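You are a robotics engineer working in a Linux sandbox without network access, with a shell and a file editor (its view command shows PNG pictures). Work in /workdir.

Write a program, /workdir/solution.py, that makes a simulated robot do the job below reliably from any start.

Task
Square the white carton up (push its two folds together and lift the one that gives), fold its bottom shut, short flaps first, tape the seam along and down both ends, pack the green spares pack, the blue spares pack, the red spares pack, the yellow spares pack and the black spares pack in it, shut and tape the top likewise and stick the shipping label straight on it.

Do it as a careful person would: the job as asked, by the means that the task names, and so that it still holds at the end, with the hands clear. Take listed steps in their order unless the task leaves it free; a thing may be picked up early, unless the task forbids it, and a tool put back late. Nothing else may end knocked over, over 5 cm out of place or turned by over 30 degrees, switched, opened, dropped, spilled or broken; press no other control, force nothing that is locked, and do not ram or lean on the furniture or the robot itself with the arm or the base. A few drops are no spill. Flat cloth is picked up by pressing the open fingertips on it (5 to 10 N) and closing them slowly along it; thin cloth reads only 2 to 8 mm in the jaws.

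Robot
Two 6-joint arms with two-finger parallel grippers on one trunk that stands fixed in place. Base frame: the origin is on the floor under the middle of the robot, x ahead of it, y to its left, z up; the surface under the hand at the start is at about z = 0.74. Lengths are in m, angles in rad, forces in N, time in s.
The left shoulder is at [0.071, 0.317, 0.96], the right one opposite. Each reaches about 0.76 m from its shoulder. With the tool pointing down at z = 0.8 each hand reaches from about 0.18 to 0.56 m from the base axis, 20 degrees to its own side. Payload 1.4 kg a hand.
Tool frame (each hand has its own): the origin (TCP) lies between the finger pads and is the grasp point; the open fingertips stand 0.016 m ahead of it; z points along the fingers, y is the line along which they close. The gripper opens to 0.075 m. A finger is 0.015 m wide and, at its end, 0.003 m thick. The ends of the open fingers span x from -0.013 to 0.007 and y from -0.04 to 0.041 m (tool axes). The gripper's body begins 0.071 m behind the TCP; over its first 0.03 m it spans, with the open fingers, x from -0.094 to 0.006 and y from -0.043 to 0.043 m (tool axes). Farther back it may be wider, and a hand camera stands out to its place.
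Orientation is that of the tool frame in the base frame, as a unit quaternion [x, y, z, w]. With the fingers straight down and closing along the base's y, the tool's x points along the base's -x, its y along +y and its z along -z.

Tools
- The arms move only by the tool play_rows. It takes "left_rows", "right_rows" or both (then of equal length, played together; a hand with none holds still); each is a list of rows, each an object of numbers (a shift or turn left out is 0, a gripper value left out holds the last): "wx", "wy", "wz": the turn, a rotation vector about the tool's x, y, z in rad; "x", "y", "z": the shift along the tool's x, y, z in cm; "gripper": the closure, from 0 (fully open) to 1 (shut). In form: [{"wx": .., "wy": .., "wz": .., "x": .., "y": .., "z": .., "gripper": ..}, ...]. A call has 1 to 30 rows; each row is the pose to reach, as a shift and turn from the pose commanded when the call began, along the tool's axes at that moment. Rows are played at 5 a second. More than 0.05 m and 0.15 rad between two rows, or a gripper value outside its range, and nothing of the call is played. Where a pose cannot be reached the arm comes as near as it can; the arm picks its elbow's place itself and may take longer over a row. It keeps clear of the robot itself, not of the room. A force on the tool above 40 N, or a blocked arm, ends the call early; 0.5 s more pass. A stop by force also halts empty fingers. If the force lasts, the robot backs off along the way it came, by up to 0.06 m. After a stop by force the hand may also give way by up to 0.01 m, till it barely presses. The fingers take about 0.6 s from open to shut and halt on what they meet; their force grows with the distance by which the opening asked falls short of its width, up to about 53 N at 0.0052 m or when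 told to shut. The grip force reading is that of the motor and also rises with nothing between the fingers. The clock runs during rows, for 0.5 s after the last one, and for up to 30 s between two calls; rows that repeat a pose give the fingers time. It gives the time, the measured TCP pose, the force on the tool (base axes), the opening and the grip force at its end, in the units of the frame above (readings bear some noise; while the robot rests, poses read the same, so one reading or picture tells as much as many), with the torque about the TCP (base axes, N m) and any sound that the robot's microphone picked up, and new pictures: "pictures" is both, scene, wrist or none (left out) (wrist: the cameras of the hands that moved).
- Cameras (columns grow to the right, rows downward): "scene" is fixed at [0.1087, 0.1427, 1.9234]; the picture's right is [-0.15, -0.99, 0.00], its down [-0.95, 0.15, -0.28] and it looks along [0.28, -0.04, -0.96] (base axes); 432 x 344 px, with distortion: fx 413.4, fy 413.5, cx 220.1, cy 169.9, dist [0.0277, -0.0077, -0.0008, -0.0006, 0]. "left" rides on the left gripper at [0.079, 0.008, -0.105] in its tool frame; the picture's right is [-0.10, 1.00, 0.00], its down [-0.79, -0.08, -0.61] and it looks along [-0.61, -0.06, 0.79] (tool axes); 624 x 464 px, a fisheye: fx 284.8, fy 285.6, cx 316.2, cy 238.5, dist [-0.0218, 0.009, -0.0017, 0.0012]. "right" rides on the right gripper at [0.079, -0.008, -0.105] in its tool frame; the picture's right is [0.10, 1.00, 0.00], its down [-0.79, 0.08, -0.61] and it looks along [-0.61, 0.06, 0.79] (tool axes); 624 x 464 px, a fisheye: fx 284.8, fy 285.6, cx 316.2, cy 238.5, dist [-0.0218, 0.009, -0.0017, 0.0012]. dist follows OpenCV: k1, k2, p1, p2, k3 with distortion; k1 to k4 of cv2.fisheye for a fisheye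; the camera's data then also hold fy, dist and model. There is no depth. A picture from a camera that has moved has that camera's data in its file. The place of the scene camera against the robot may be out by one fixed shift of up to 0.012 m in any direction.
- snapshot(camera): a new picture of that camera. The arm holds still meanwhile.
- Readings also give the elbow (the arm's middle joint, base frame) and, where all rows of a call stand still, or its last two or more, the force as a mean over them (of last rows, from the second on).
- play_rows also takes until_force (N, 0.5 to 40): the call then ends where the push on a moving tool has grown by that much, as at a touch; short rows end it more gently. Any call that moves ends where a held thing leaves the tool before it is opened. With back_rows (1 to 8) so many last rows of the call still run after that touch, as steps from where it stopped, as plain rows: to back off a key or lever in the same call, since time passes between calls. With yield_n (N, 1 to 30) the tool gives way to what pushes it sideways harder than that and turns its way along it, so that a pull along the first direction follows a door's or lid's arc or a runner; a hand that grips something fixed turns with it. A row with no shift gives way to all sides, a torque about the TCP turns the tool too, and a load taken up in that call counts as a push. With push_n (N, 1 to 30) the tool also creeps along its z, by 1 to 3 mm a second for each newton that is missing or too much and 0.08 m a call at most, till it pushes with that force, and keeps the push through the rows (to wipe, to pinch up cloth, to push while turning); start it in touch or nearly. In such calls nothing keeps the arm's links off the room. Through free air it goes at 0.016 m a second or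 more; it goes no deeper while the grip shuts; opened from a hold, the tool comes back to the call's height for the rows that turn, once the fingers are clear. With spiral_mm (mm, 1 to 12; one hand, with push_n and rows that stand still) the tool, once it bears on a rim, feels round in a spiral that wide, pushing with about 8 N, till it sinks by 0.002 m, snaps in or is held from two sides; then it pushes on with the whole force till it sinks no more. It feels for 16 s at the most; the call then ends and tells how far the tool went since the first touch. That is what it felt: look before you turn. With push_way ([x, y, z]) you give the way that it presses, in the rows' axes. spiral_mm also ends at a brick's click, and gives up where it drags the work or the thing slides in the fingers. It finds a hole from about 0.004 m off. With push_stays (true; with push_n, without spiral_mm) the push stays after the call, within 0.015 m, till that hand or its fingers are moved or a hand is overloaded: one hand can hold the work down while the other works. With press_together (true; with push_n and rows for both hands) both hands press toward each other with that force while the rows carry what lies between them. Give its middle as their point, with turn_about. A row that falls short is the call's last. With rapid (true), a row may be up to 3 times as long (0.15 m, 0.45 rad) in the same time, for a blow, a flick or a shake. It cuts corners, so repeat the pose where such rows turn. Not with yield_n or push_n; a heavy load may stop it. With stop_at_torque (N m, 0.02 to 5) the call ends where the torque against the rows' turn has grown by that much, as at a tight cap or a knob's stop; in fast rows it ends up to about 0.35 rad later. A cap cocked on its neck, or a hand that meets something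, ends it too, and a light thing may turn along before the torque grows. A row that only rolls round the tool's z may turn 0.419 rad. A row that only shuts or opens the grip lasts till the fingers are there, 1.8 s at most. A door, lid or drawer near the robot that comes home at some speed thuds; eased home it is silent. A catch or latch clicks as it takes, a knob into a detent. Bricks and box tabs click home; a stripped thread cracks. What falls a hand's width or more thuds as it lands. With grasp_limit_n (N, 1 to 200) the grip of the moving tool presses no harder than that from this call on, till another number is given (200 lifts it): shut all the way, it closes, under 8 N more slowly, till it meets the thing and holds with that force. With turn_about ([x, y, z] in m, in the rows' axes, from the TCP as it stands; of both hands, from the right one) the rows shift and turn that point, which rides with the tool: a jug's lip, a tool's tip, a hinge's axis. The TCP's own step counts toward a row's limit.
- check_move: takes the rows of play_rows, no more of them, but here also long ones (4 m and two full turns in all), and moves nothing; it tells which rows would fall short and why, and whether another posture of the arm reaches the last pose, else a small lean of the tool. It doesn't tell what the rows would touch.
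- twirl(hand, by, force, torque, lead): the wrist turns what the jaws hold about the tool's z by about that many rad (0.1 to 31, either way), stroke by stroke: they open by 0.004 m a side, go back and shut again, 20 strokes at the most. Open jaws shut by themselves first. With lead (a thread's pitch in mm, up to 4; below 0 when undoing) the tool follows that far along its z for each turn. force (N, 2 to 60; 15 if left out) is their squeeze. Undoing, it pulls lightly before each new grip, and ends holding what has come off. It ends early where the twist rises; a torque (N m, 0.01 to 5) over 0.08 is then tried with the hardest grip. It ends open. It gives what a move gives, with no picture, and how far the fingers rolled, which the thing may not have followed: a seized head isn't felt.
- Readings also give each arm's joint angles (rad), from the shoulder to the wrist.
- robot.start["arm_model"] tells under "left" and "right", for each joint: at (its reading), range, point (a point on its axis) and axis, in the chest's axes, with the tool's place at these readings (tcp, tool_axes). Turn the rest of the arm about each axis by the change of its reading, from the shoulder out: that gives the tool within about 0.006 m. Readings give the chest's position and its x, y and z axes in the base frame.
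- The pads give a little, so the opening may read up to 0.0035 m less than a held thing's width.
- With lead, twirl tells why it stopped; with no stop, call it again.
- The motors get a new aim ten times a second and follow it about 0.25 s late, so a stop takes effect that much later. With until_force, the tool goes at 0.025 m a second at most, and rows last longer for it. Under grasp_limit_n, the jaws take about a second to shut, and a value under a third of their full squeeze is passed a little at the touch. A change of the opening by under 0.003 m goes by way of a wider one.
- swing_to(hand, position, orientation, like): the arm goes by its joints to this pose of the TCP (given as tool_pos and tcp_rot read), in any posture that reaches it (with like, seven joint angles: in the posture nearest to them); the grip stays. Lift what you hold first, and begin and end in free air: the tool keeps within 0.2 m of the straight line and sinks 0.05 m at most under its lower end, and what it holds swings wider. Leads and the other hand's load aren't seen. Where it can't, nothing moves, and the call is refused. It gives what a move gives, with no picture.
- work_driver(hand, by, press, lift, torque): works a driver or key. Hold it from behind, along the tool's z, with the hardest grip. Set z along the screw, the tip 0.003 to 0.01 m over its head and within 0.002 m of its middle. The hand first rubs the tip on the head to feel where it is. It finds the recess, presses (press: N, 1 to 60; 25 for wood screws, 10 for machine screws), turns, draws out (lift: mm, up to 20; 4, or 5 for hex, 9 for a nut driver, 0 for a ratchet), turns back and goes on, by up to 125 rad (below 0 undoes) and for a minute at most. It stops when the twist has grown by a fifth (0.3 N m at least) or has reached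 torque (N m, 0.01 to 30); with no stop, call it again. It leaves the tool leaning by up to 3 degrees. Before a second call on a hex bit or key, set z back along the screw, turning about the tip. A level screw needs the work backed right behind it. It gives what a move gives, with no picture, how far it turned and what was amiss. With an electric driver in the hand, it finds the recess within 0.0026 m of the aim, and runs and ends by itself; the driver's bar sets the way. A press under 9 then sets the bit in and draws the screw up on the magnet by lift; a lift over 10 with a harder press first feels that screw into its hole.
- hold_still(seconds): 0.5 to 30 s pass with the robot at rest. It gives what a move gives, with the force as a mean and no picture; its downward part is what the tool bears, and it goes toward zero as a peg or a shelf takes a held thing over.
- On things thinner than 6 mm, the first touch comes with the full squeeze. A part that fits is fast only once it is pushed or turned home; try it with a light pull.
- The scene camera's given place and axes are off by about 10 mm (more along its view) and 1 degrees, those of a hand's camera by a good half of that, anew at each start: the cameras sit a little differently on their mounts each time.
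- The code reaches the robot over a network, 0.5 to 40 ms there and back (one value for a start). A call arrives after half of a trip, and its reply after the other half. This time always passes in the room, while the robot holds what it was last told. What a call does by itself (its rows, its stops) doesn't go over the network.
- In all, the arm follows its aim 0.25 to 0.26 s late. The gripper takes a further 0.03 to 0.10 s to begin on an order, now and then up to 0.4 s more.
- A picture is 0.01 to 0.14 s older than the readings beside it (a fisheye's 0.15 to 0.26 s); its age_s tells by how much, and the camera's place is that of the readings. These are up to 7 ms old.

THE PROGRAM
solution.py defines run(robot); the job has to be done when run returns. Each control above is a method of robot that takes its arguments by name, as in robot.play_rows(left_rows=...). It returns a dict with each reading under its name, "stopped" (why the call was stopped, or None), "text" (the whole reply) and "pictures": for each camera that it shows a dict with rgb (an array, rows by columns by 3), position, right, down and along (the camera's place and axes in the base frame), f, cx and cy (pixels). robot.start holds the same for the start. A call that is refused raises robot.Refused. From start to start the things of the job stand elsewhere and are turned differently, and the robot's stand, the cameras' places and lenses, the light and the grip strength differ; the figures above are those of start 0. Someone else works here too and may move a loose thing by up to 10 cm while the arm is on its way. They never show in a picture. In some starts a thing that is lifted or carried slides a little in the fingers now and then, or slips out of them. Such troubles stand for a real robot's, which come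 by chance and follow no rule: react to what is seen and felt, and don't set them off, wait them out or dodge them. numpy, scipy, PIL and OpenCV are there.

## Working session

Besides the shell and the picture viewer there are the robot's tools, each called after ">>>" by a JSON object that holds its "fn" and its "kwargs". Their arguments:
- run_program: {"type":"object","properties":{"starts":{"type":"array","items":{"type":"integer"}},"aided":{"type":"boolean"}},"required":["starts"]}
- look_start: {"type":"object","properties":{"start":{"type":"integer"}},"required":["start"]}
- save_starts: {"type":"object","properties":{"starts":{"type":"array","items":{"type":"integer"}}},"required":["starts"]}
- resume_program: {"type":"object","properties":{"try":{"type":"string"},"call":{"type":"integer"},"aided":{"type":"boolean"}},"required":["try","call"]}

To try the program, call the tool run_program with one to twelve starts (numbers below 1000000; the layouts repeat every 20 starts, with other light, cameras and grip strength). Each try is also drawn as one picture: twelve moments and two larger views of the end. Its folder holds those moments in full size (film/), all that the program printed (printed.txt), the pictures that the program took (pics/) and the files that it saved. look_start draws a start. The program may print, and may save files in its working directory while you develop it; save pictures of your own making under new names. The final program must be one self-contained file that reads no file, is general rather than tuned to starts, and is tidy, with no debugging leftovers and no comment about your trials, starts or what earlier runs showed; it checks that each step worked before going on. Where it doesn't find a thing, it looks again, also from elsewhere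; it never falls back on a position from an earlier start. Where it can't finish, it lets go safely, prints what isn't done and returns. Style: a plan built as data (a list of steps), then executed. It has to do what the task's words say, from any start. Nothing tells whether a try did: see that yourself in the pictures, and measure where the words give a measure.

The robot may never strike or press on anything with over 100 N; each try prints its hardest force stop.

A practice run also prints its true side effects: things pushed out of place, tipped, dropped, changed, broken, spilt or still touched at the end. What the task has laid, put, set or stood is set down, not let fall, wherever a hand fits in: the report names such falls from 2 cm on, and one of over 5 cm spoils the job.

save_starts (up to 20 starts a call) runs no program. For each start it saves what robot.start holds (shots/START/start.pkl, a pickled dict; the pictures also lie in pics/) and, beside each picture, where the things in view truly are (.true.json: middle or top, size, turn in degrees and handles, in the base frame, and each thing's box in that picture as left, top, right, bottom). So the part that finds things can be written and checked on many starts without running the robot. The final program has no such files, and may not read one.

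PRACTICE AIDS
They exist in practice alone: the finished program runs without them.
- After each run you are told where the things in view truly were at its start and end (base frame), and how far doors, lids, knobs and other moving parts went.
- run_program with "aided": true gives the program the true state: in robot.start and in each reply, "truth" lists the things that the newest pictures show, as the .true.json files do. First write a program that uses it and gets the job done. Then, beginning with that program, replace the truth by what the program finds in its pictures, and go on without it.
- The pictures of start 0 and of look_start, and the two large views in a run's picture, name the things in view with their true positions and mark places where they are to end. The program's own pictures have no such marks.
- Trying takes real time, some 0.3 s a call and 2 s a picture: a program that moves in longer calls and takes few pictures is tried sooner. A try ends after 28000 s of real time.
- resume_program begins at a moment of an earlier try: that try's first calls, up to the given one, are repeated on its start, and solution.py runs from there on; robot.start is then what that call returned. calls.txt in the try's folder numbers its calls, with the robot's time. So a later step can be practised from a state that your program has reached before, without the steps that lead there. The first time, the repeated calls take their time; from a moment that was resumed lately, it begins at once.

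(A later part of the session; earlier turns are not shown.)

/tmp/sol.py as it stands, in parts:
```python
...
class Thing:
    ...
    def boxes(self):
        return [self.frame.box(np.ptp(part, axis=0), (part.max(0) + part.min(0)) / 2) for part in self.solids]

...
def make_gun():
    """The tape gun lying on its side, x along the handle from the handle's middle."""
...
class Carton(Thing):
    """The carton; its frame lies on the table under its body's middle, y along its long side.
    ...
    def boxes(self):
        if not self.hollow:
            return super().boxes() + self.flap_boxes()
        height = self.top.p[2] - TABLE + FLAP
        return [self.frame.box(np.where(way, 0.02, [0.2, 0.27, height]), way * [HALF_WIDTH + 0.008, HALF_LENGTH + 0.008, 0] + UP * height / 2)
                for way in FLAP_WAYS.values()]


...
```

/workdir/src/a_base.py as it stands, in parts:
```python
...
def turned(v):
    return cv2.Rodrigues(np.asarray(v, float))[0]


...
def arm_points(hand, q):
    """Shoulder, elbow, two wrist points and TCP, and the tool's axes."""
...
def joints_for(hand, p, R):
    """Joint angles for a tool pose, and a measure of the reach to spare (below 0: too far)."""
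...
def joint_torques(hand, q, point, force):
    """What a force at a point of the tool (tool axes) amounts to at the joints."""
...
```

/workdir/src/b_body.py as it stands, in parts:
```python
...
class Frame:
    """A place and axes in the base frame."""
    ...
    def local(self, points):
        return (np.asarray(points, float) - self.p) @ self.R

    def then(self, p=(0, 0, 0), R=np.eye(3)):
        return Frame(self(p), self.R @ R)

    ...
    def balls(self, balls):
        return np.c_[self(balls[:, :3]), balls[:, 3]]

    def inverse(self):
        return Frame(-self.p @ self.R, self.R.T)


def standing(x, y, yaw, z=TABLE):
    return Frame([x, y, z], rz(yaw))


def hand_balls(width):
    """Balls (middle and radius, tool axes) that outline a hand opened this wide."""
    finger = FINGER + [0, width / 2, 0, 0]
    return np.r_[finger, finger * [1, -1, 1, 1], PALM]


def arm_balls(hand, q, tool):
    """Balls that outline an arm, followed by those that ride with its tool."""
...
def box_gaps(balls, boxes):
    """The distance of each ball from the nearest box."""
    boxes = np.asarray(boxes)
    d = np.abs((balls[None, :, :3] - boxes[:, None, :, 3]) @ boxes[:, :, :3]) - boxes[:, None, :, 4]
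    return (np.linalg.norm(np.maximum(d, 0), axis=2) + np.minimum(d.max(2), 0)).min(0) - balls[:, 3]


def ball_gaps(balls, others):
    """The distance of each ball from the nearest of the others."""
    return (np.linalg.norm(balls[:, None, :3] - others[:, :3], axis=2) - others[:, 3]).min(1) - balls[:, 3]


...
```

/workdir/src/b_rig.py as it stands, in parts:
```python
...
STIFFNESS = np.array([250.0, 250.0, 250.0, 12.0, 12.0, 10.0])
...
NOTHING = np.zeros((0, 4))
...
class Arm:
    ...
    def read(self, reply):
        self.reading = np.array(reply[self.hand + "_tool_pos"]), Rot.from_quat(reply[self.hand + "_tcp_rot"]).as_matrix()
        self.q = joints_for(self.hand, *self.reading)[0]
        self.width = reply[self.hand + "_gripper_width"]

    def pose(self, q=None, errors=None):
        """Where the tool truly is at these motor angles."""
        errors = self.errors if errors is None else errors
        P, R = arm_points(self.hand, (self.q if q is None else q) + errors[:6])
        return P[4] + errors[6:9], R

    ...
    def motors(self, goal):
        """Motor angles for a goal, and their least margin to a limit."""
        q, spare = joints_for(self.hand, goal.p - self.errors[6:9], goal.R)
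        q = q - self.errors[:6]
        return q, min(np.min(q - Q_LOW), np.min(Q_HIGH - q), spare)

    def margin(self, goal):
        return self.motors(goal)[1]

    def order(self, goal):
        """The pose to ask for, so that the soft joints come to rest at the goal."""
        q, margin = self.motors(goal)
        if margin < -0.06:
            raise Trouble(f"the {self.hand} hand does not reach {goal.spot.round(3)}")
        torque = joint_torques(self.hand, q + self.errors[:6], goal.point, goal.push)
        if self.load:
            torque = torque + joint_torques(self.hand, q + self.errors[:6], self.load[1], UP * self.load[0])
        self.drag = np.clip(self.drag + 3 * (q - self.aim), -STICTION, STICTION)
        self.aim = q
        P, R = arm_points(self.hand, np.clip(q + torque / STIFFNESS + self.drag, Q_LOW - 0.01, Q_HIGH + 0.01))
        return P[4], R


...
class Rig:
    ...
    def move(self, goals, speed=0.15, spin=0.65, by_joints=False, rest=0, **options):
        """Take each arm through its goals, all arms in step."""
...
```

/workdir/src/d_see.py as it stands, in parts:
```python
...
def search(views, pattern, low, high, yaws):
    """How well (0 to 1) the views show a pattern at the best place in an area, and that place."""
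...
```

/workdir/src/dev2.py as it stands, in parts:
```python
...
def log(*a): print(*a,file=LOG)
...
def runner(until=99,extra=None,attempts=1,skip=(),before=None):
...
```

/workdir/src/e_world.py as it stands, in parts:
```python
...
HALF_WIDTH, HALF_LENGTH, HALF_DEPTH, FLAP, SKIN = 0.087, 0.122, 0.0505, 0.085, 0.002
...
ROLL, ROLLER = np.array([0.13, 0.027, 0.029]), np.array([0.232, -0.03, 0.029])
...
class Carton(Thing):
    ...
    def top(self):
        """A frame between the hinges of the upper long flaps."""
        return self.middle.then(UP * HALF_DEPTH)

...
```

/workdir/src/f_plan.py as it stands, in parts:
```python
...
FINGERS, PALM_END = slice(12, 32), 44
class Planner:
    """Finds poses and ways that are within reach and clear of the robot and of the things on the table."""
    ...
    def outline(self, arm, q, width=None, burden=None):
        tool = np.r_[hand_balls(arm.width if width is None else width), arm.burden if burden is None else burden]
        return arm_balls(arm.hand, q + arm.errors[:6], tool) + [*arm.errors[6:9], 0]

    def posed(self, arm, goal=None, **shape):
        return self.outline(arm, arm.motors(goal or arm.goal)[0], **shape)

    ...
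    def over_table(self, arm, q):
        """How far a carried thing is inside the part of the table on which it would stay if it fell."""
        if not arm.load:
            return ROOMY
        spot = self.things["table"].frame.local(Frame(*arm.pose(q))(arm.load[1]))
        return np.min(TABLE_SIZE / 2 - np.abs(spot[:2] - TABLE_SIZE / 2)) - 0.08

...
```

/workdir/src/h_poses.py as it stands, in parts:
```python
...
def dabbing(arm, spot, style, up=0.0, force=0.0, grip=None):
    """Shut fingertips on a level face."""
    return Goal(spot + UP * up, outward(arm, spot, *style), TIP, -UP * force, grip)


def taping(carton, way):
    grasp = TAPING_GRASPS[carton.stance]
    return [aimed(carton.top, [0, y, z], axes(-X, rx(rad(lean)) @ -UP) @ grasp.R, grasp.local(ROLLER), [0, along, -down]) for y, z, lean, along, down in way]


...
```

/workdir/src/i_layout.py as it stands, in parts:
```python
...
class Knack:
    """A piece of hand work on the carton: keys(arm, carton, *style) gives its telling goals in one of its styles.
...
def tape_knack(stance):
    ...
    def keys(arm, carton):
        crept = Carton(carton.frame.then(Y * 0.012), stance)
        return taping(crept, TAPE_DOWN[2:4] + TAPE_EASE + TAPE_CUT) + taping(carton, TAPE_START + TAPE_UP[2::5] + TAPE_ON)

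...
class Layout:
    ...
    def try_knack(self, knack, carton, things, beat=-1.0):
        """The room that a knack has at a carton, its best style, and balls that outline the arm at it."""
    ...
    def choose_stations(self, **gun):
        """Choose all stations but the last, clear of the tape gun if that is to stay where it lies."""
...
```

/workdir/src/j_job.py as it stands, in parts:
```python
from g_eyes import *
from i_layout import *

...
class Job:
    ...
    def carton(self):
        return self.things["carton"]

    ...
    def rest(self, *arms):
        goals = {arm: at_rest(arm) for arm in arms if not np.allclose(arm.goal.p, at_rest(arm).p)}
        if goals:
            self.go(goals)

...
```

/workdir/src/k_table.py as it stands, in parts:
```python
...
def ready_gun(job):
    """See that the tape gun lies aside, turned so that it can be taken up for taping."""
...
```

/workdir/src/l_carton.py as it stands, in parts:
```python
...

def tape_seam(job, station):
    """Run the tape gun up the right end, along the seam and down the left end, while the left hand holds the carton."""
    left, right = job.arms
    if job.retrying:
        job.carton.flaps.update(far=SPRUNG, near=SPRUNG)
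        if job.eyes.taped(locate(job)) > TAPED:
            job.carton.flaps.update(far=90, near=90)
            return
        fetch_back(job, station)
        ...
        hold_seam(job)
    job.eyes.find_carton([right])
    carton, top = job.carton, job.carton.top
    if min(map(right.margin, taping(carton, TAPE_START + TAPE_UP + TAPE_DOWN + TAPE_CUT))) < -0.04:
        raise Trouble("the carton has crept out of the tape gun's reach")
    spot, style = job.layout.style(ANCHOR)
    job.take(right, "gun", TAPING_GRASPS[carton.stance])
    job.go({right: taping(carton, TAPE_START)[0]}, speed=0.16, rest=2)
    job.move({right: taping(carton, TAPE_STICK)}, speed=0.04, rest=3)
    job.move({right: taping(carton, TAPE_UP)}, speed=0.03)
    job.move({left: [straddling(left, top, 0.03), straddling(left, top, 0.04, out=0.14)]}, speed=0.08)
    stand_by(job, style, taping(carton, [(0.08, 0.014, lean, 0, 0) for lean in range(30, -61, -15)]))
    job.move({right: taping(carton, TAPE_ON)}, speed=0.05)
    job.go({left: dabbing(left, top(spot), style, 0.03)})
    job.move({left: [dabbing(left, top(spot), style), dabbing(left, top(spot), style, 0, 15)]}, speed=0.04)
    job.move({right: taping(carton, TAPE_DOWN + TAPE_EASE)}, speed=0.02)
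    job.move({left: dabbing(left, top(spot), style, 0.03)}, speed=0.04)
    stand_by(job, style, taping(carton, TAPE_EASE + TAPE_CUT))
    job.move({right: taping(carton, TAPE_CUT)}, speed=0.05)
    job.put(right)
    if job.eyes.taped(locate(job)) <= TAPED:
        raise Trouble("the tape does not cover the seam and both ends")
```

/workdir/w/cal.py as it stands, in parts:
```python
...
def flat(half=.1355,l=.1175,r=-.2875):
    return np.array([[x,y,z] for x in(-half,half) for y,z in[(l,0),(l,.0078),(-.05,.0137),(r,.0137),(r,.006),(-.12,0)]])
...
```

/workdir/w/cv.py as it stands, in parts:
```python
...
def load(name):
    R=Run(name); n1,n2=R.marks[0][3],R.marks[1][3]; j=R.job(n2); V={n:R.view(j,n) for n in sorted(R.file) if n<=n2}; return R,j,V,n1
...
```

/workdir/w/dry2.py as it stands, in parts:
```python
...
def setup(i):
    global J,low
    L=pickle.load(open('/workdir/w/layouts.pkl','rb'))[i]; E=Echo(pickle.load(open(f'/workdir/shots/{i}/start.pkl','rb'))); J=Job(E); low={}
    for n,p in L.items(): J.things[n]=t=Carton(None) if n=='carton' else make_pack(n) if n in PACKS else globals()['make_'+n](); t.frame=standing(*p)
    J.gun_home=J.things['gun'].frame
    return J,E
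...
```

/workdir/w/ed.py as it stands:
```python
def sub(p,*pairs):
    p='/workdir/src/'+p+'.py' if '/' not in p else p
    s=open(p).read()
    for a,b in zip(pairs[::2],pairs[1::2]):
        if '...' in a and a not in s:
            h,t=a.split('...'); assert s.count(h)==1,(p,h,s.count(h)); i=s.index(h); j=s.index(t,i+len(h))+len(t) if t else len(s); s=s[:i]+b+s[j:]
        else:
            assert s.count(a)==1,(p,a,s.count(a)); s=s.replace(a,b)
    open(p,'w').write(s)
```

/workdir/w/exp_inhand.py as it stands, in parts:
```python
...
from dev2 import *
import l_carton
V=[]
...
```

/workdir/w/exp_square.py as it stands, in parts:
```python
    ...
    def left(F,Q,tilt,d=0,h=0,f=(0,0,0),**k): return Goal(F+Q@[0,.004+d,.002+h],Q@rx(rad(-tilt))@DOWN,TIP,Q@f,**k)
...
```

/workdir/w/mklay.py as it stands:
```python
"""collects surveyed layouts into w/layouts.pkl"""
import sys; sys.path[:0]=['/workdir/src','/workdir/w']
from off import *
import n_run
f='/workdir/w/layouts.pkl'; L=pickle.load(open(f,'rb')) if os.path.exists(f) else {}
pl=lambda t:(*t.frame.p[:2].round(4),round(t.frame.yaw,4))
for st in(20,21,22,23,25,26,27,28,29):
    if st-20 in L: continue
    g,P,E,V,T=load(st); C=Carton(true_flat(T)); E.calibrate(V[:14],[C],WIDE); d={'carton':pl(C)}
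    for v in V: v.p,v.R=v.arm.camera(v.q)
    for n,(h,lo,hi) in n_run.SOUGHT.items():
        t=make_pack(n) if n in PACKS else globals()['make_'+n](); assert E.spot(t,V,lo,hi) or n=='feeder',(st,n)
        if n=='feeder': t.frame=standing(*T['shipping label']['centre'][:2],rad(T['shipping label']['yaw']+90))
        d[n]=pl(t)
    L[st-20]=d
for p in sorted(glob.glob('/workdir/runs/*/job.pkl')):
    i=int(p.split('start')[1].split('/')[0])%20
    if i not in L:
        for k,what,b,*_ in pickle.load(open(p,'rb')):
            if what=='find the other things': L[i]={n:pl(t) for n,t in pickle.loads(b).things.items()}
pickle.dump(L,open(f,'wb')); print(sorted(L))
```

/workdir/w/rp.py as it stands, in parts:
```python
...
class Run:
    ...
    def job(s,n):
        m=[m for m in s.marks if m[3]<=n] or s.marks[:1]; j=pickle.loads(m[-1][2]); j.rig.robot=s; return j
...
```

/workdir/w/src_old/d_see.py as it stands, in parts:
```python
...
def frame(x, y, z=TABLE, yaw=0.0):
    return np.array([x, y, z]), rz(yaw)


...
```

View /workdir/w/a.png

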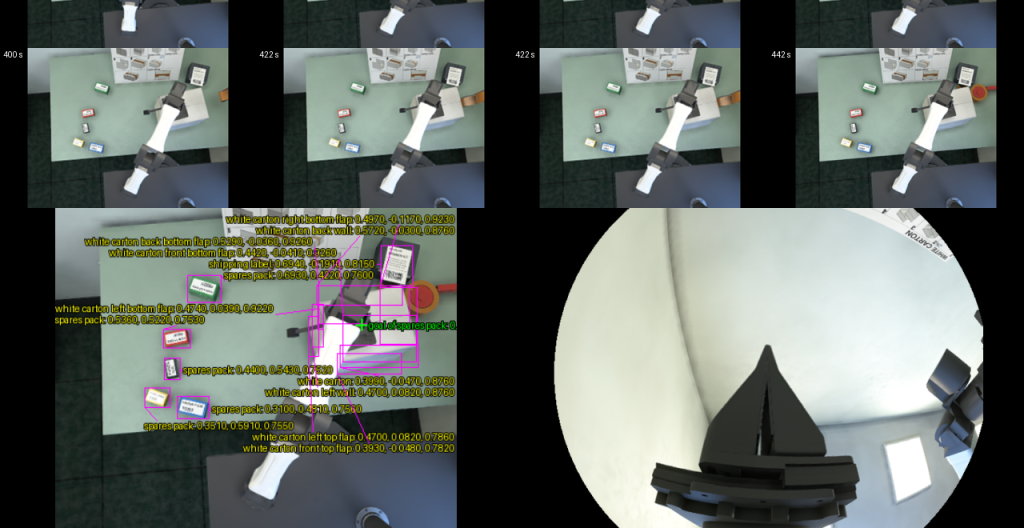

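```bash
cd /workdir; cat > w/t.py <<'E'
from rp import *
import f_plan
R=Run('088'); j=R.job(226); P=j.planner; L,Rr=j.arms
def cmd(a,g,load=None):
    q,m=a.motors(g); t=joint_torques(a.hand,q,g.point,g.push)
    if load is not None: t=t+joint_torques(a.hand,q,load,UP*3.8)
    return q+t/STIFFNESS,m
for st,x,y,yaw in(('on flaps',.474,-.044,6),('on flaps',.45,-.07,2),('upright',.47,-.07,2)):
  for tilt in(0,10,20,30):
    G=TAPING_GRASPS[st]=Frame([0.045,0,ROLL[2]],ry(rad(tilt))@rz(np.pi)@DOWN); c=Carton(standing(x,y,rad(yaw)),st,shut=90)
    bur=G.inverse().balls(make_gun().balls())
    B=np.vstack([P.outline(Rr,cmd(Rr,g,G.local([.12,0,.03]))[0],.022,bur) for g in taping(c,TAPE_ON[-1:]+TAPE_DOWN)])
    res=[]
    for sx,sy,t,l,r in product((-.06,0,.05),(-.09,-.04,.02,.07),(15,25,35,45,55),(-30,-15,0,15,30,45),(0,-60,-100,60)):
        sp=c.top([sx,sy,SKIN]); m=min(L.margin(dabbing(L,sp,(t,l,r),u)) for u in(0,.03))
        if m<.1: continue
        q,_=cmd(L,dabbing(L,sp,(t,l,r),0,12)); A=P.outline(L,q,0,NOTHING); A0=P.posed(L,dabbing(L,sp,(t,l,r)),width=0); g=np.minimum(ball_gaps(A,B),ball_gaps(A0,B))
        res.append((round(min(g.min(),.015+box_gaps(np.delete(A0[:44],FINGERS,0),c.boxes()).min())*1000),int(g.argmin()),round(float(m),2),sx,sy,t,l,r))
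    print(st,x,y,tilt,'Rm',np.round([min(map(Rr.margin,taping(c,w))) for w in(TAPE_START+TAPE_UP,TAPE_DOWN,TAPE_CUT)],2),*sorted(res)[::-1][:3])
E
python w/t.py
```

```text
on flaps 0.474 -0.044 0 Rm [ 0.55 -0.04  0.33] (15, 43, 0.56, -0.06, 0.07, 25, 15, 0) (14, 7, 0.83, -0.06, 0.02, 35, 0, 0) (11, 4, 0.78, -0.06, -0.04, 35, 0, -60)
on flaps 0.474 -0.044 10 Rm [0.34 0.31 0.53] (14, 43, 0.83, -0.06, 0.02, 35, 0, 0) (13, 34, 0.57, -0.06, 0.02, 25, 15, -60) (13, 7, 0.19, -0.06, 0.02, 15, 30, -100)
on flaps 0.474 -0.044 20 Rm [-0.07  0.54  0.35] (19, 7, 0.32, -0.06, -0.04, 25, 15, -100) (17, 7, 0.19, -0.06, 0.02, 15, 30, -100) (15, 4, 0.57, -0.06, -0.04, 35, 0, 0)
on flaps 0.474 -0.044 30 Rm [-0.45  0.35  0.11] (24, 7, 0.32, -0.06, -0.04, 25, 15, -100) (19, 21, 0.19, -0.06, 0.02, 15, 30, -100) (17, 43, 0.58, 0, 0.02, 35, 15, 0)
on flaps 0.45 -0.07 0 Rm [0.41 0.13 0.39] (10, 43, 0.34, -0.06, 0.07, 15, 0, 60) (10, 21, 0.32, -0.06, 0.02, 15, 15, -100) (8, 4, 0.5, -0.06, 0.02, 25, 0, 0)
on flaps 0.45 -0.07 10 Rm [0.3  0.45 0.47] (14, 34, 0.57, -0.06, 0.02, 25, 15, -60) (14, 21, 0.27, -0.06, 0.07, 15, 30, -60) (12, 4, 0.32, -0.06, 0.02, 15, 15, -100)
on flaps 0.45 -0.07 20 Rm [-0.12  0.46  0.26] (14, 34, 0.57, -0.06, 0.02, 25, 15, -60) (12, 21, 0.27, -0.06, 0.07, 15, 30, -60) (11, 7, 0.58, -0.06, -0.04, 35, 0, 0)
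on flaps 0.45 -0.07 30 Rm [-0.56  0.27  0.02] (14, 6, 0.53, -0.06, -0.04, 35, -15, 0) (13, 34, 0.57, -0.06, 0.02, 25, 15, -60) (13, 7, 0.33, -0.06, -0.04, 25, 15, -60)
upright 0.47 -0.07 0 Rm [0.25 0.2  0.43] (22, 7, 0.78, -0.06, 0.02, 25, 0, 0) (20, 6, 0.76, -0.06, -0.04, 35, -15, 0) (17, 6, 0.53, -0.06, 0.07, 15, 15, 0)
upright 0.47 -0.07 10 Rm [-0.21  0.47  0.41] (20, 43, 0.78, -0.06, 0.02, 25, 0, 0) (19, 34, 0.51, -0.06, 0.02, 15, 15, -60) (19, 4, 0.56, -0.06, -0.04, 25, 0, -60)
upright 0.47 -0.07 20 Rm [-0.61  0.35  0.11] (31, 6, 0.56, -0.06, -0.04, 25, 0, -60) (25, 4, 0.89, -0.06, -0.09, 45, -15, -60) (21, 43, 0.76, -0.06, -0.04, 35, -15, 0)
upright 0.47 -0.07 30 Rm [-0.91  0.17 -0.1 ] (33, 7, 0.56, -0.06, -0.04, 25, 0, -60) (26, 4, 0.43, 0, -0.04, 35, 0, 0) (25, 34, 0.32, 0, -0.04, 25, 15, -100)
```

```bash
cd /workdir; cat > w/e.py <<'E'
from ed import *
sub('i_layout','''ANCHOR = Knack(...TAPE_DOWN[2::3]))''','''ANCHOR = Knack("left", "hold the carton down", lambda arm, carton, spot, style: [dabbing(arm, carton.top(spot), style, up) for up in (-0.014, 0.03)],
               product([(x, y, SKIN) for x in (-0.06, -0.03) for y in (0.02, -0.01, 0.05, -0.04)], product((25, 32, 18, 39), (0, 10, 20, -10), (0, -50, -100))),
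               beside=lambda carton: [goal.but(-Y * 0.003) for goal in taping(carton, TAPE_ON[-1:] + TAPE_DOWN[::2])])''')
sub('h_poses','''TAPE_STICK = ...TAPE_EASE''','''TAPE_STICK = [(-0.14, -0.056, 15, 0, 0), (-0.136, -0.056, 15, 7, 0)]
TAPE_UP = [(-0.136, -0.011, 15, 7, 0), (-0.136, -0.008, 15, 1, 0), (-0.136, 0.002, 15, 1, 0), (-0.128, 0.016, 15, 0, 0), (-0.116, 0.017, 15, 0, 0),
           (-0.116, 0.014, 15, 0, 7), (-0.06, 0.014, 15, 0, 7), (0, 0.014, 25, 0, 6.5), (0.03, 0.014, 32, 0, 6.5)]
TAPE_ON = [(0.06, 0.014, 0, 1, 7), (0.085, 0.014, -62, 1.5, 6)]
TAPE_DOWN = [(0.11, 0.014, -62, 2.5, 6), (0.114, 0.022, -60, 0, 0), (0.142, 0.018, -56, 0, 0), (0.146, -0.012, -54, 0, 0),
             (0.136, -0.012, -54, -7, 0), (0.136, -0.02, -54, -7, 2), (0.136, -0.058, -54, -7, 2)]
TAPE_EASE''')
sub('i_layout','TAPE_UP[2::5]','TAPE_UP[3::5]')
sub('l_carton','''def tape_seam(''','''def roll(job, way, **pace):
    """Run the gun along a way, while the left hand bears against its push."""
    goals, brace = taping(job.carton, way), job.left.goal
    job.move({job.right: goals, job.left: [brace.but(push=brace.push * UP - 0.6 * goal.push * [1, 1, 0]) for goal in goals]}, **pace)


def tape_seam(''','job.move({right: taping(carton, TAPE_STICK)}, speed','roll(job, TAPE_STICK, speed','job.move({right: taping(carton, TAPE_UP)}, speed','roll(job, TAPE_UP, speed',
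'job.move({right: taping(carton, TAPE_DOWN + TAPE_EASE)}, speed','roll(job, TAPE_DOWN + TAPE_EASE, speed','style, 0, 15)]','style, 0, 12)]')
E
python w/e.py; python - <<'E'
s=open('/workdir/w/t.py').read().split('for st,x')[0]+'''
for st,x,y,yaw in(('on flaps',.474,-.044,6),('on flaps',.45,-.07,2),('on flaps',.43,-.02,0),('on flaps',.41,-.09,8),('upright',.47,-.07,2),('upright',.44,-.02,-6),('upright',.49,-.1,10)):
    G=TAPING_GRASPS[st]; c=Carton(standing(x,y,rad(yaw)),st,shut=90); bur=G.inverse().balls(make_gun().balls()); t=time.time()
    room,(sp,sty),_=j.layout.try_knack(ANCHOR,c,j.things); t=time.time()-t; o=[]
    for g in taping(c,TAPE_ON[-1:]+TAPE_DOWN):
        B=P.outline(Rr,cmd(Rr,g,G.local([.12,0,.03]))[0],.022,NOTHING)
        A=P.outline(L,cmd(L,dabbing(L,c.top(sp),sty).but(push=-12*UP-.6*g.push*[1,1,0]))[0],0,NOTHING); o.append(round(1000*ball_gaps(A,B).min()))
    print(st,x,y,'%.3f %.2fs'%(room,t),sp,sty,o)
c=j.carton.but(frame=standing(.474,-.044,rad(6.4))); G=TAPING_GRASPS['on flaps']
print('refused at',ball_gaps(P.outline(L,cmd(L,dabbing(L,c.top([-.05,.05,.002]),(30,15,0),0,15))[0],0,NOTHING),P.outline(Rr,cmd(Rr,taping(c,[(.097,.014,-62,2,6)])[0],G.local([.12,0,.03]))[0],.022,NOTHING)).min())
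'''
open('/workdir/w/t.py','w').write(s)
E
python w/t.py
```

```text
on flaps 0.474 -0.044 0.021 0.25s (-0.06, -0.01, 0.002) (32, 10, -50) [25, 29, 18, 20, 34, 29, 36, 52]
on flaps 0.45 -0.07 0.016 0.25s (-0.03, 0.02, 0.002) (32, 10, 0) [22, 25, 14, 13, 26, 25, 26, 17]
on flaps 0.43 -0.02 0.025 0.12s (-0.06, -0.04, 0.002) (32, 0, 0) [29, 41, 33, 33, 38, 34, 29, 11]
on flaps 0.41 -0.09 0.007 0.26s (-0.06, 0.02, 0.002) (32, 10, 0) [17, 20, 9, 0, 16, 17, 14, 2]
upright 0.47 -0.07 0.025 0.04s (-0.06, -0.01, 0.002) (25, 0, -50) [32, 35, 27, 28, 39, 34, 39, 54]
upright 0.44 -0.02 0.025 0.08s (-0.06, -0.01, 0.002) (18, -10, 0) [38, 42, 22, 26, 32, 2, 9, 17]
upright 0.49 -0.1 0.016 0.23s (-0.06, -0.01, 0.002) (39, 0, -50) [19, 24, 14, 10, 23, 20, 23, 34]
refused at 0.02602601127588034
```

```bash
cd /workdir; cat > w/u.py <<'E'
from rp import *
def told(d):
    L=pickle.load(open(d+'/log.pkl','rb')); M={m[3]:m for m in pickle.load(open(d+'/job.pkl','rb'))} if os.path.exists(d+'/job.pkl') else {}; T={}
    for n,nm,kw,r in L:
        rows={}
        if nm=='swing_to': T[kw['hand']]=Frame(kw['position'],Rot.from_quat(kw['orientation']).as_matrix())
        if nm=='play_rows' and len(T)==2:
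            N=max(len(kw.get(h+'_rows',[])) for h in SIDE)
            for h in SIDE: rows[h]=[T[h].then(np.array([w[k] for k in'xyz'])/100,turned([w['w'+k] for k in'xyz'])) for w in kw.get(h+'_rows',[])] or [T[h]]*N; T[h]=rows[h][-1]
            yield n,rows,r
        if n in M: j=pickle.loads(M[n][2]); T={a.hand:Frame(*a.told) for a in j.arms}
def gaps(F,r):
    A,B=[arm_balls(h,joints_for(h,F[h].p,F[h].R)[0],hand_balls(r[h+'_gripper_width'])) for h in SIDE]
    D=np.linalg.norm(A[:,None,:3]-B[:,:3],axis=2)-A[:,3:]-B[:,3]; return [(round(D.flat[i]*1000),*map(int,np.unravel_index(i,D.shape))) for i in np.argsort(D,None)[:3]]
for d in sorted(glob.glob('/workdir/runs/0[78]*')):
  if os.path.exists(d+'/log.pkl'):
    for n,rows,r in told(d):
        m=re.search(r'row (\d+): the arm would meet the other arm; short by (\S+)',r['text']); k=int(m[1]) if m else len(rows['left'])+1
        ok=min([gaps({h:rows[h][i] for h in SIDE},r)[0] for i in range(k-1)],default=(99,))
        if m: print(d[14:],n,'REFUSED',m[2],'cmd',gaps({h:rows[h][k-1] for h in SIDE},r),'meas',gaps({h:Frame(r[h+'_tool_pos'],Rot.from_quat(r[h+'_tcp_rot']).as_matrix()) for h in SIDE},r)[0],'ok',ok)
        elif ok[0]<14: print(d[14:],n,ok,end='; ')
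E
python w/u.py
```

```text
076_start33 232 REFUSED 0.02 cmd [(-1, 7, 7), (7, 7, 8), (11, 6, 8)] meas (2, 7, 7) ok (3, 7, 7)
076_start33 233 (-4, 7, 7); 077_start33 189 (8, 43, 11); 077_start33 230 (11, 7, 7); 078_start33 443 (12, 22, 31); 078_start33 445 (11, 6, 6); 084_start35 224 REFUSED 0.027 cmd [(-20, 32, 39), (-11, 34, 34), (-3, 32, 40)] meas (-6, 32, 32) ok (-8, 33, 33)
084_start35 225 (-12, 32, 39); 084_start36 284 REFUSED 0.006 cmd [(11, 4, 10), (19, 7, 7), (21, 4, 11)] meas (23, 4, 10) ok (15, 4, 10)
084_start36 286 REFUSED 0.003 cmd [(11, 4, 10), (21, 7, 7), (22, 4, 11)] meas (22, 4, 10) ok (11, 4, 10)
084_start38 245 REFUSED 0.024 cmd [(10, 4, 10), (15, 4, 11), (40, 3, 10)] meas (0, 4, 10) ok (14, 4, 10)
084_start38 250 REFUSED 0.028 cmd [(-18, 32, 39), (-4, 34, 34), (-2, 32, 38)] meas (-16, 32, 32) ok (-14, 32, 38)
084_start38 251 (-7, 32, 39); 088_start35 226 REFUSED 0.003 cmd [(12, 4, 10), (18, 4, 11), (21, 7, 7)] meas (20, 4, 10) ok (13, 4, 10)
```

```bash
cd /workdir; cat > w/e.py <<'E'
from ed import *
sub('b_body','''def arm_balls(...balls(tool)]''','''def arm_balls(hand, q):
    """Balls that outline an arm up to its wrist."""
    (shoulder, elbow, wrist, knuckle, _), _ = arm_points(hand, q)
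    swivel = rz(q[0])
    ridge = elbow - swivel @ ry(q[1] + q[2])[:, 0] * 0.06
    housing = Frame(knuckle, swivel @ ry(q[1] + q[2] + q[3]))([[-0.064, 0, -0.032], [-0.066, 0, -0.002]])
    middles = [shoulder + (elbow - shoulder) * k for k in (0, 0.25, 0.5, 0.75, 1)]
    middles += [ridge + (wrist - ridge) * k for k in (0.2, 0.4, 0.6, 0.8, 1)] + list(housing)
    return np.c_[middles, [0.055, 0.038, 0.038, 0.038, 0.06, 0.043, 0.041, 0.041, 0.041, 0.041, 0.033, 0.033]]''')
sub('f_plan','''        tool = np.r_[hand_balls...**shape)

    def gauge''','''        """Balls that outline an arm as the robot itself reckons it, followed by those of its hand and load as they truly are."""
        tool = np.r_[hand_balls(arm.width if width is None else width), arm.burden if burden is None else burden]
        return np.r_[arm_balls(arm.hand, q), Frame(*arm.pose(q)).balls(tool)]

    def posed(self, arm, goal=None, **shape):
        goal = goal or arm.goal
        q = arm.motors(goal)[0]
        return np.r_[arm_balls(arm.hand, q + arm.strain(q, goal)), self.outline(arm, q, **shape)[FINGERS.start:]]

    def gauge''')
sub('b_rig','''    def order(self''','''    def strain(self, q, goal):
        """How far the joints give under the load and a goal's push."""
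        torque = joint_torques(self.hand, q + self.errors[:6], goal.point, goal.push)
        if self.load:
            torque = torque + joint_torques(self.hand, q + self.errors[:6], self.load[1], UP * self.load[0])
        return torque / STIFFNESS

    def order(self''','''round(3)}")
        torque = ...self.load[0])
        self.drag''','''round(3)}")
        self.drag''','q + torque / STIFFNESS + self.drag','q + self.strain(q, goal) + self.drag')
sub('i_layout','[goal.but(-Y * 0.003) for goal in taping(carton, TAPE_ON[-1:] + TAPE_DOWN[::2])]','taping(carton, TAPE_ON[-1:] + TAPE_DOWN[::2])')
E
python w/e.py; python w/t.py; python w/mklay.py 2>&1 | tail -2; time python w/dry2.py | cut -c1-330
```

```text
on flaps 0.474 -0.044 0.018 0.25s (-0.06, 0.02, 0.002) (32, 10, 0) [22, 26, 15, 11, 24, 28, 26, 3]
on flaps 0.45 -0.07 0.016 0.25s (-0.06, 0.02, 0.002) (32, 0, 0) [15, 25, 7, 12, 26, 23, 17, -1]
on flaps 0.43 -0.02 0.025 0.07s (-0.06, -0.01, 0.002) (18, 20, -100) [32, 34, 24, 20, 35, 35, 34, 31]
on flaps 0.41 -0.09 0.003 0.27s (-0.06, 0.02, 0.002) (25, 20, -100) [1, 16, 1, -2, 15, 4, 8, 32]
upright 0.47 -0.07 0.022 0.28s (-0.03, -0.01, 0.002) (32, 10, -50) [25, 31, 21, 20, 34, 29, 32, 47]
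upright 0.44 -0.02 0.025 0.08s (-0.06, -0.01, 0.002) (18, 20, -100) [35, 39, 28, 27, 37, 24, 28, 28]
upright 0.49 -0.1 0.008 0.24s (-0.06, 0.05, 0.002) (32, 10, 0) [14, 16, 7, 7, 16, 13, 13, 14]
refused at 0.022610705025718054
[0, 1, 2, 3, 5, 6, 7, 8, 9, 10, 11, 12, 13, 14, 15, 16, 17, 18]
0:s(44,4,0) t(42,0,0) b(47,-2,10) p(44,8,0) t(49,-10,0) l(42,0,0) G(34,-27,-80) spare 0.025 DONE sim 893 calls 339 cpu 24
   lay_label:21 r hit 0.002
1:s(42,0,0) t(42,0,0) b(45,-6,4) p(44,8,0) t(47,-8,0) l(42,0,0) G(26,-39,-100) spare 0.037 DONE sim 824 calls 321 cpu 18
   
2:s(44,8,0) t(42,4,0) b(47,-2,10) p(44,8,0) t(49,-10,0) l(48,8,0) G(22,-33,70) spare 0.017 DONE sim 858 calls 329 cpu 29
   clamp:87 r hit 0.005; unclamp:92 r hit 0.004
3:s(44,4,0) t(42,0,0) b(47,-2,10) p(44,8,0) t(47,-8,0) l(48,8,0) G(26,-22,-100) spare 0.055 DONE sim 865 calls 329 cpu 21
   
5:s(42,0,0) t(42,0,0) b(47,-2,10) p(44,8,0) t(47,-8,0) l(36,0,0) G(53,-28,-80) spare 0.019 DONE sim 834 calls 321 cpu 22
   
6:s(44,4,0) t(42,0,0) b(43,-6,4) p(44,8,0) t(45,-8,0) l(42,4,0) G(29,-22,-80) spare 0.025 DONE sim 845 calls 328 cpu 26
   stow:164 l m 0.038; stow:171 l m 0.038; lay_label:21 r hit -0.001
7:
   FAIL lay the tape gun ready: Trouble('the right hand finds no clear way to [ 0.36  -0.33   0.804]') ['ready_gun:68', 'carry:89', 'put:76', 'go:26'] sim 8 calls 5 cpu 9
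   
8:s(44,4,0) t(42,0,0) b(47,-2,10) p(44,8,0) t(49,-10,0) l(42,0,0) G(34,-24,-80) spare 0.023 DONE sim 919 calls 348 cpu 29
   back_up:17 l box -0.004; back_up:21 l box -0.004; stow:164 l m 0.015; lay_label:21 r hit -0.001
9: [3 16s sim 30]s(44,4,0) t(40,4,0) b(47,-6,4) p(40,8,0) t(45,-8,0) l(42,8,0) G(28,-16,-90) spare 0.027 DONE sim 861 calls 327 cpu 39
   tape_seam:279 l m 0.026; clamp:87 r hit 0.004; clamp:85 r m -0.003; clamp:87 r m -0.011; tip_over:117 r m 0.033; tape_seam:273 r hit 0.007; roll:253 r hit 0.0; clamp:85 r hit 0.006; unclamp:92 r m 0.012; lay_label:21 r hit 0.008
10:s(42,0,0) t(42,0,0) b(47,-2,10) p(44,8,0) t(49,-10,0) l(42,0,0) G(25,-30,-80) spare 0.043 DONE sim 1031 calls 393 cpu 32
   unclamp:92 l hit 0.005; take:57 l m 0.038; lay_label:21 r hit -0.003
11:s(42,0,0) t(42,0,0) b(47,-2,10) p(44,8,0) t(49,-10,0) l(42,0,0) G(37,-39,-100) spare 0.040 DONE sim 870 calls 338 cpu 27
   
12:s(42,0,0) t(42,0,0) b(47,-2,10) p(44,8,0) t(49,-10,0) l(42,0,0) G(37,-40,-100) spare 0.040 DONE sim 909 calls 358 cpu 28
   
13:s(40,0,0) t(42,0,0) b(45,-6,4) p(44,8,0) t(45,-8,0) l(42,0,0) G(26,-37,-100) spare 0.051 DONE sim 832 calls 327 cpu 22
   tape_seam:279 l m 0.02; take:57 l m 0.009; lay_label:21 r hit 0.006
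14:s(42,0,0) t(42,0,0) b(47,-2,10) p(44,8,0) t(49,-10,0) l(48,4,0) G(38,-39,-90) spare 0.036 DONE sim 933 calls 358 cpu 30
   lay_label:23 r hit 0.003
15:s(44,4,0) t(42,0,0) b(47,-2,10) p(44,8,0) t(49,-10,0) l(45,8,0) G(26,-21,-70) spare 0.026 DONE sim 843 calls 318 cpu 39
   take:64 r hit 0.007; locate:100 r m 0.028; put:76 r hit 0.007
16:s(44,4,0) t(42,0,0) b(47,-2,10) p(44,8,0) t(49,-10,0) l(42,0,0) G(34,-24,-80) spare 0.023 DONE sim 951 calls 364 cpu 35
   
17:s(42,0,0) t(42,0,0) b(47,-2,10) p(44,8,0) t(49,-10,0) l(42,0,0) G(34,-34,-90) spare 0.037 DONE sim 844 calls 327 cpu 27
   
18:s(42,0,0) t(42,0,0) b(47,-2,10) p(44,8,0) t(49,-10,0) l(42,0,0) G(26,-33,-100) spare 0.065 DONE sim 849 calls 328 cpu 25
   
real	4m13.962s
user	7m51.823s
sys	0m1.460s
```

```bash
cd /workdir; cat > w/u.py <<'E'
import dry2
from dry2 import *
J,E=setup(7); J.rest(*J.arms); J.layout.choose_stations(); r0=Planner.route
def route(P,arm,goal,**s):
    if arm.load:
        a,b=arm.motors(arm.goal)[0],arm.motors(goal)[0]; print(a,b,J.held[arm][1].frame.p,J.held[arm][1].frame.yaw); g=P.gauge(arm)
        print([(round(g(q)*1000),round(P.over_table(arm,q)*1000)) for q in np.linspace(a,b,9)],J.things['table'].frame.p,J.things['feeder'].frame.p)
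    return r0(P,arm,goal,**s)
Planner.route=route
try: ready_gun(J)
except Trouble as e: print(e)
E
python w/u.py
```

```text
[ 0.06   0.797  1.423  0.922 -0.     0.032] [-0.232  0.393  2.103  0.646 -0.     1.164] [ 0.425 -0.276  0.74 ] 0.028200000000000003
[(36, 161), (21, 149), (-22, 135), (-36, 118), (-36, 98), (-27, 76), (-13, 53), (-7, 27), (22, 0)] [ 0.302 -0.576  0.74 ] [ 0.538 -0.437  0.74 ]
the right hand finds no clear way to [ 0.36  -0.33   0.804]
```

```bash
cd /workdir; cat > w/e.py <<'E'
from ed import *
sub('f_plan','''TABLE_SIZE / 2)) - 0.08''','''TABLE_SIZE / 2)) - 0.06''',
'''            wanted = slack + 0.1 *...0.004)''','''            wanted = slack + 4 * (room - 0.005) * np.linalg.norm((ends - q) * LEVER, axis=1, keepdims=True)
            return np.all(gap(q) > np.minimum(room, wanted.min(0)) - [0.004, 0.004 + 3 * (ROOMY - room)])''',
'''        for count in (0, 40, 80, 160):...                q = np.clip(''','''        for count, room in ((0, ROOMY), (40, ROOMY), (80, ROOMY), (80, 0.018), (120, 0.012), (160, 0.008)):
            verdicts = {leg: True for leg in verdicts if verdicts[leg]}
            for scatter in self.dice.choice([0, 0.03, 0.03], count):
                end = (arm.goal, goal)[self.dice.integers(2)]
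                shift = UP * self.dice.uniform(0, 0.2) - end.R[:, 2] * self.dice.uniform(0, 3 * scatter) + self.dice.normal(0, scatter, 3)
                q = arm.motors(end.but(shift))[0]
                q = q + self.dice.integers(2) * (self.dice.random(6) * (ends[self.dice.integers(2)] - q) + self.dice.normal(0, count / 300, 6))
                q = np.clip(''')
E
python w/e.py; python w/dry2.py 7 16 | cut -c1-300; cat > solution.py <<'E'
import sys; sys.path.insert(0,'/workdir/src')
from dev2 import *
run=runner(attempts=3)
E
cp solution.py w/sol_dev.py
```

```text
7:s(44,4,0) t(42,0,0) b(47,-2,10) p(44,8,0) t(49,-10,0) l(42,0,0) G(35,-30,-80) spare 0.028 DONE sim 907 calls 340 cpu 33
   lay_label:21 r hit -0.002; lay_label:22 r hit 0.0
16:s(44,4,0) t(42,0,0) b(47,-2,10) p(44,8,0) t(49,-10,0) l(42,0,0) G(34,-24,-80) spare 0.023 DONE sim 954 calls 367 cpu 35
   
```

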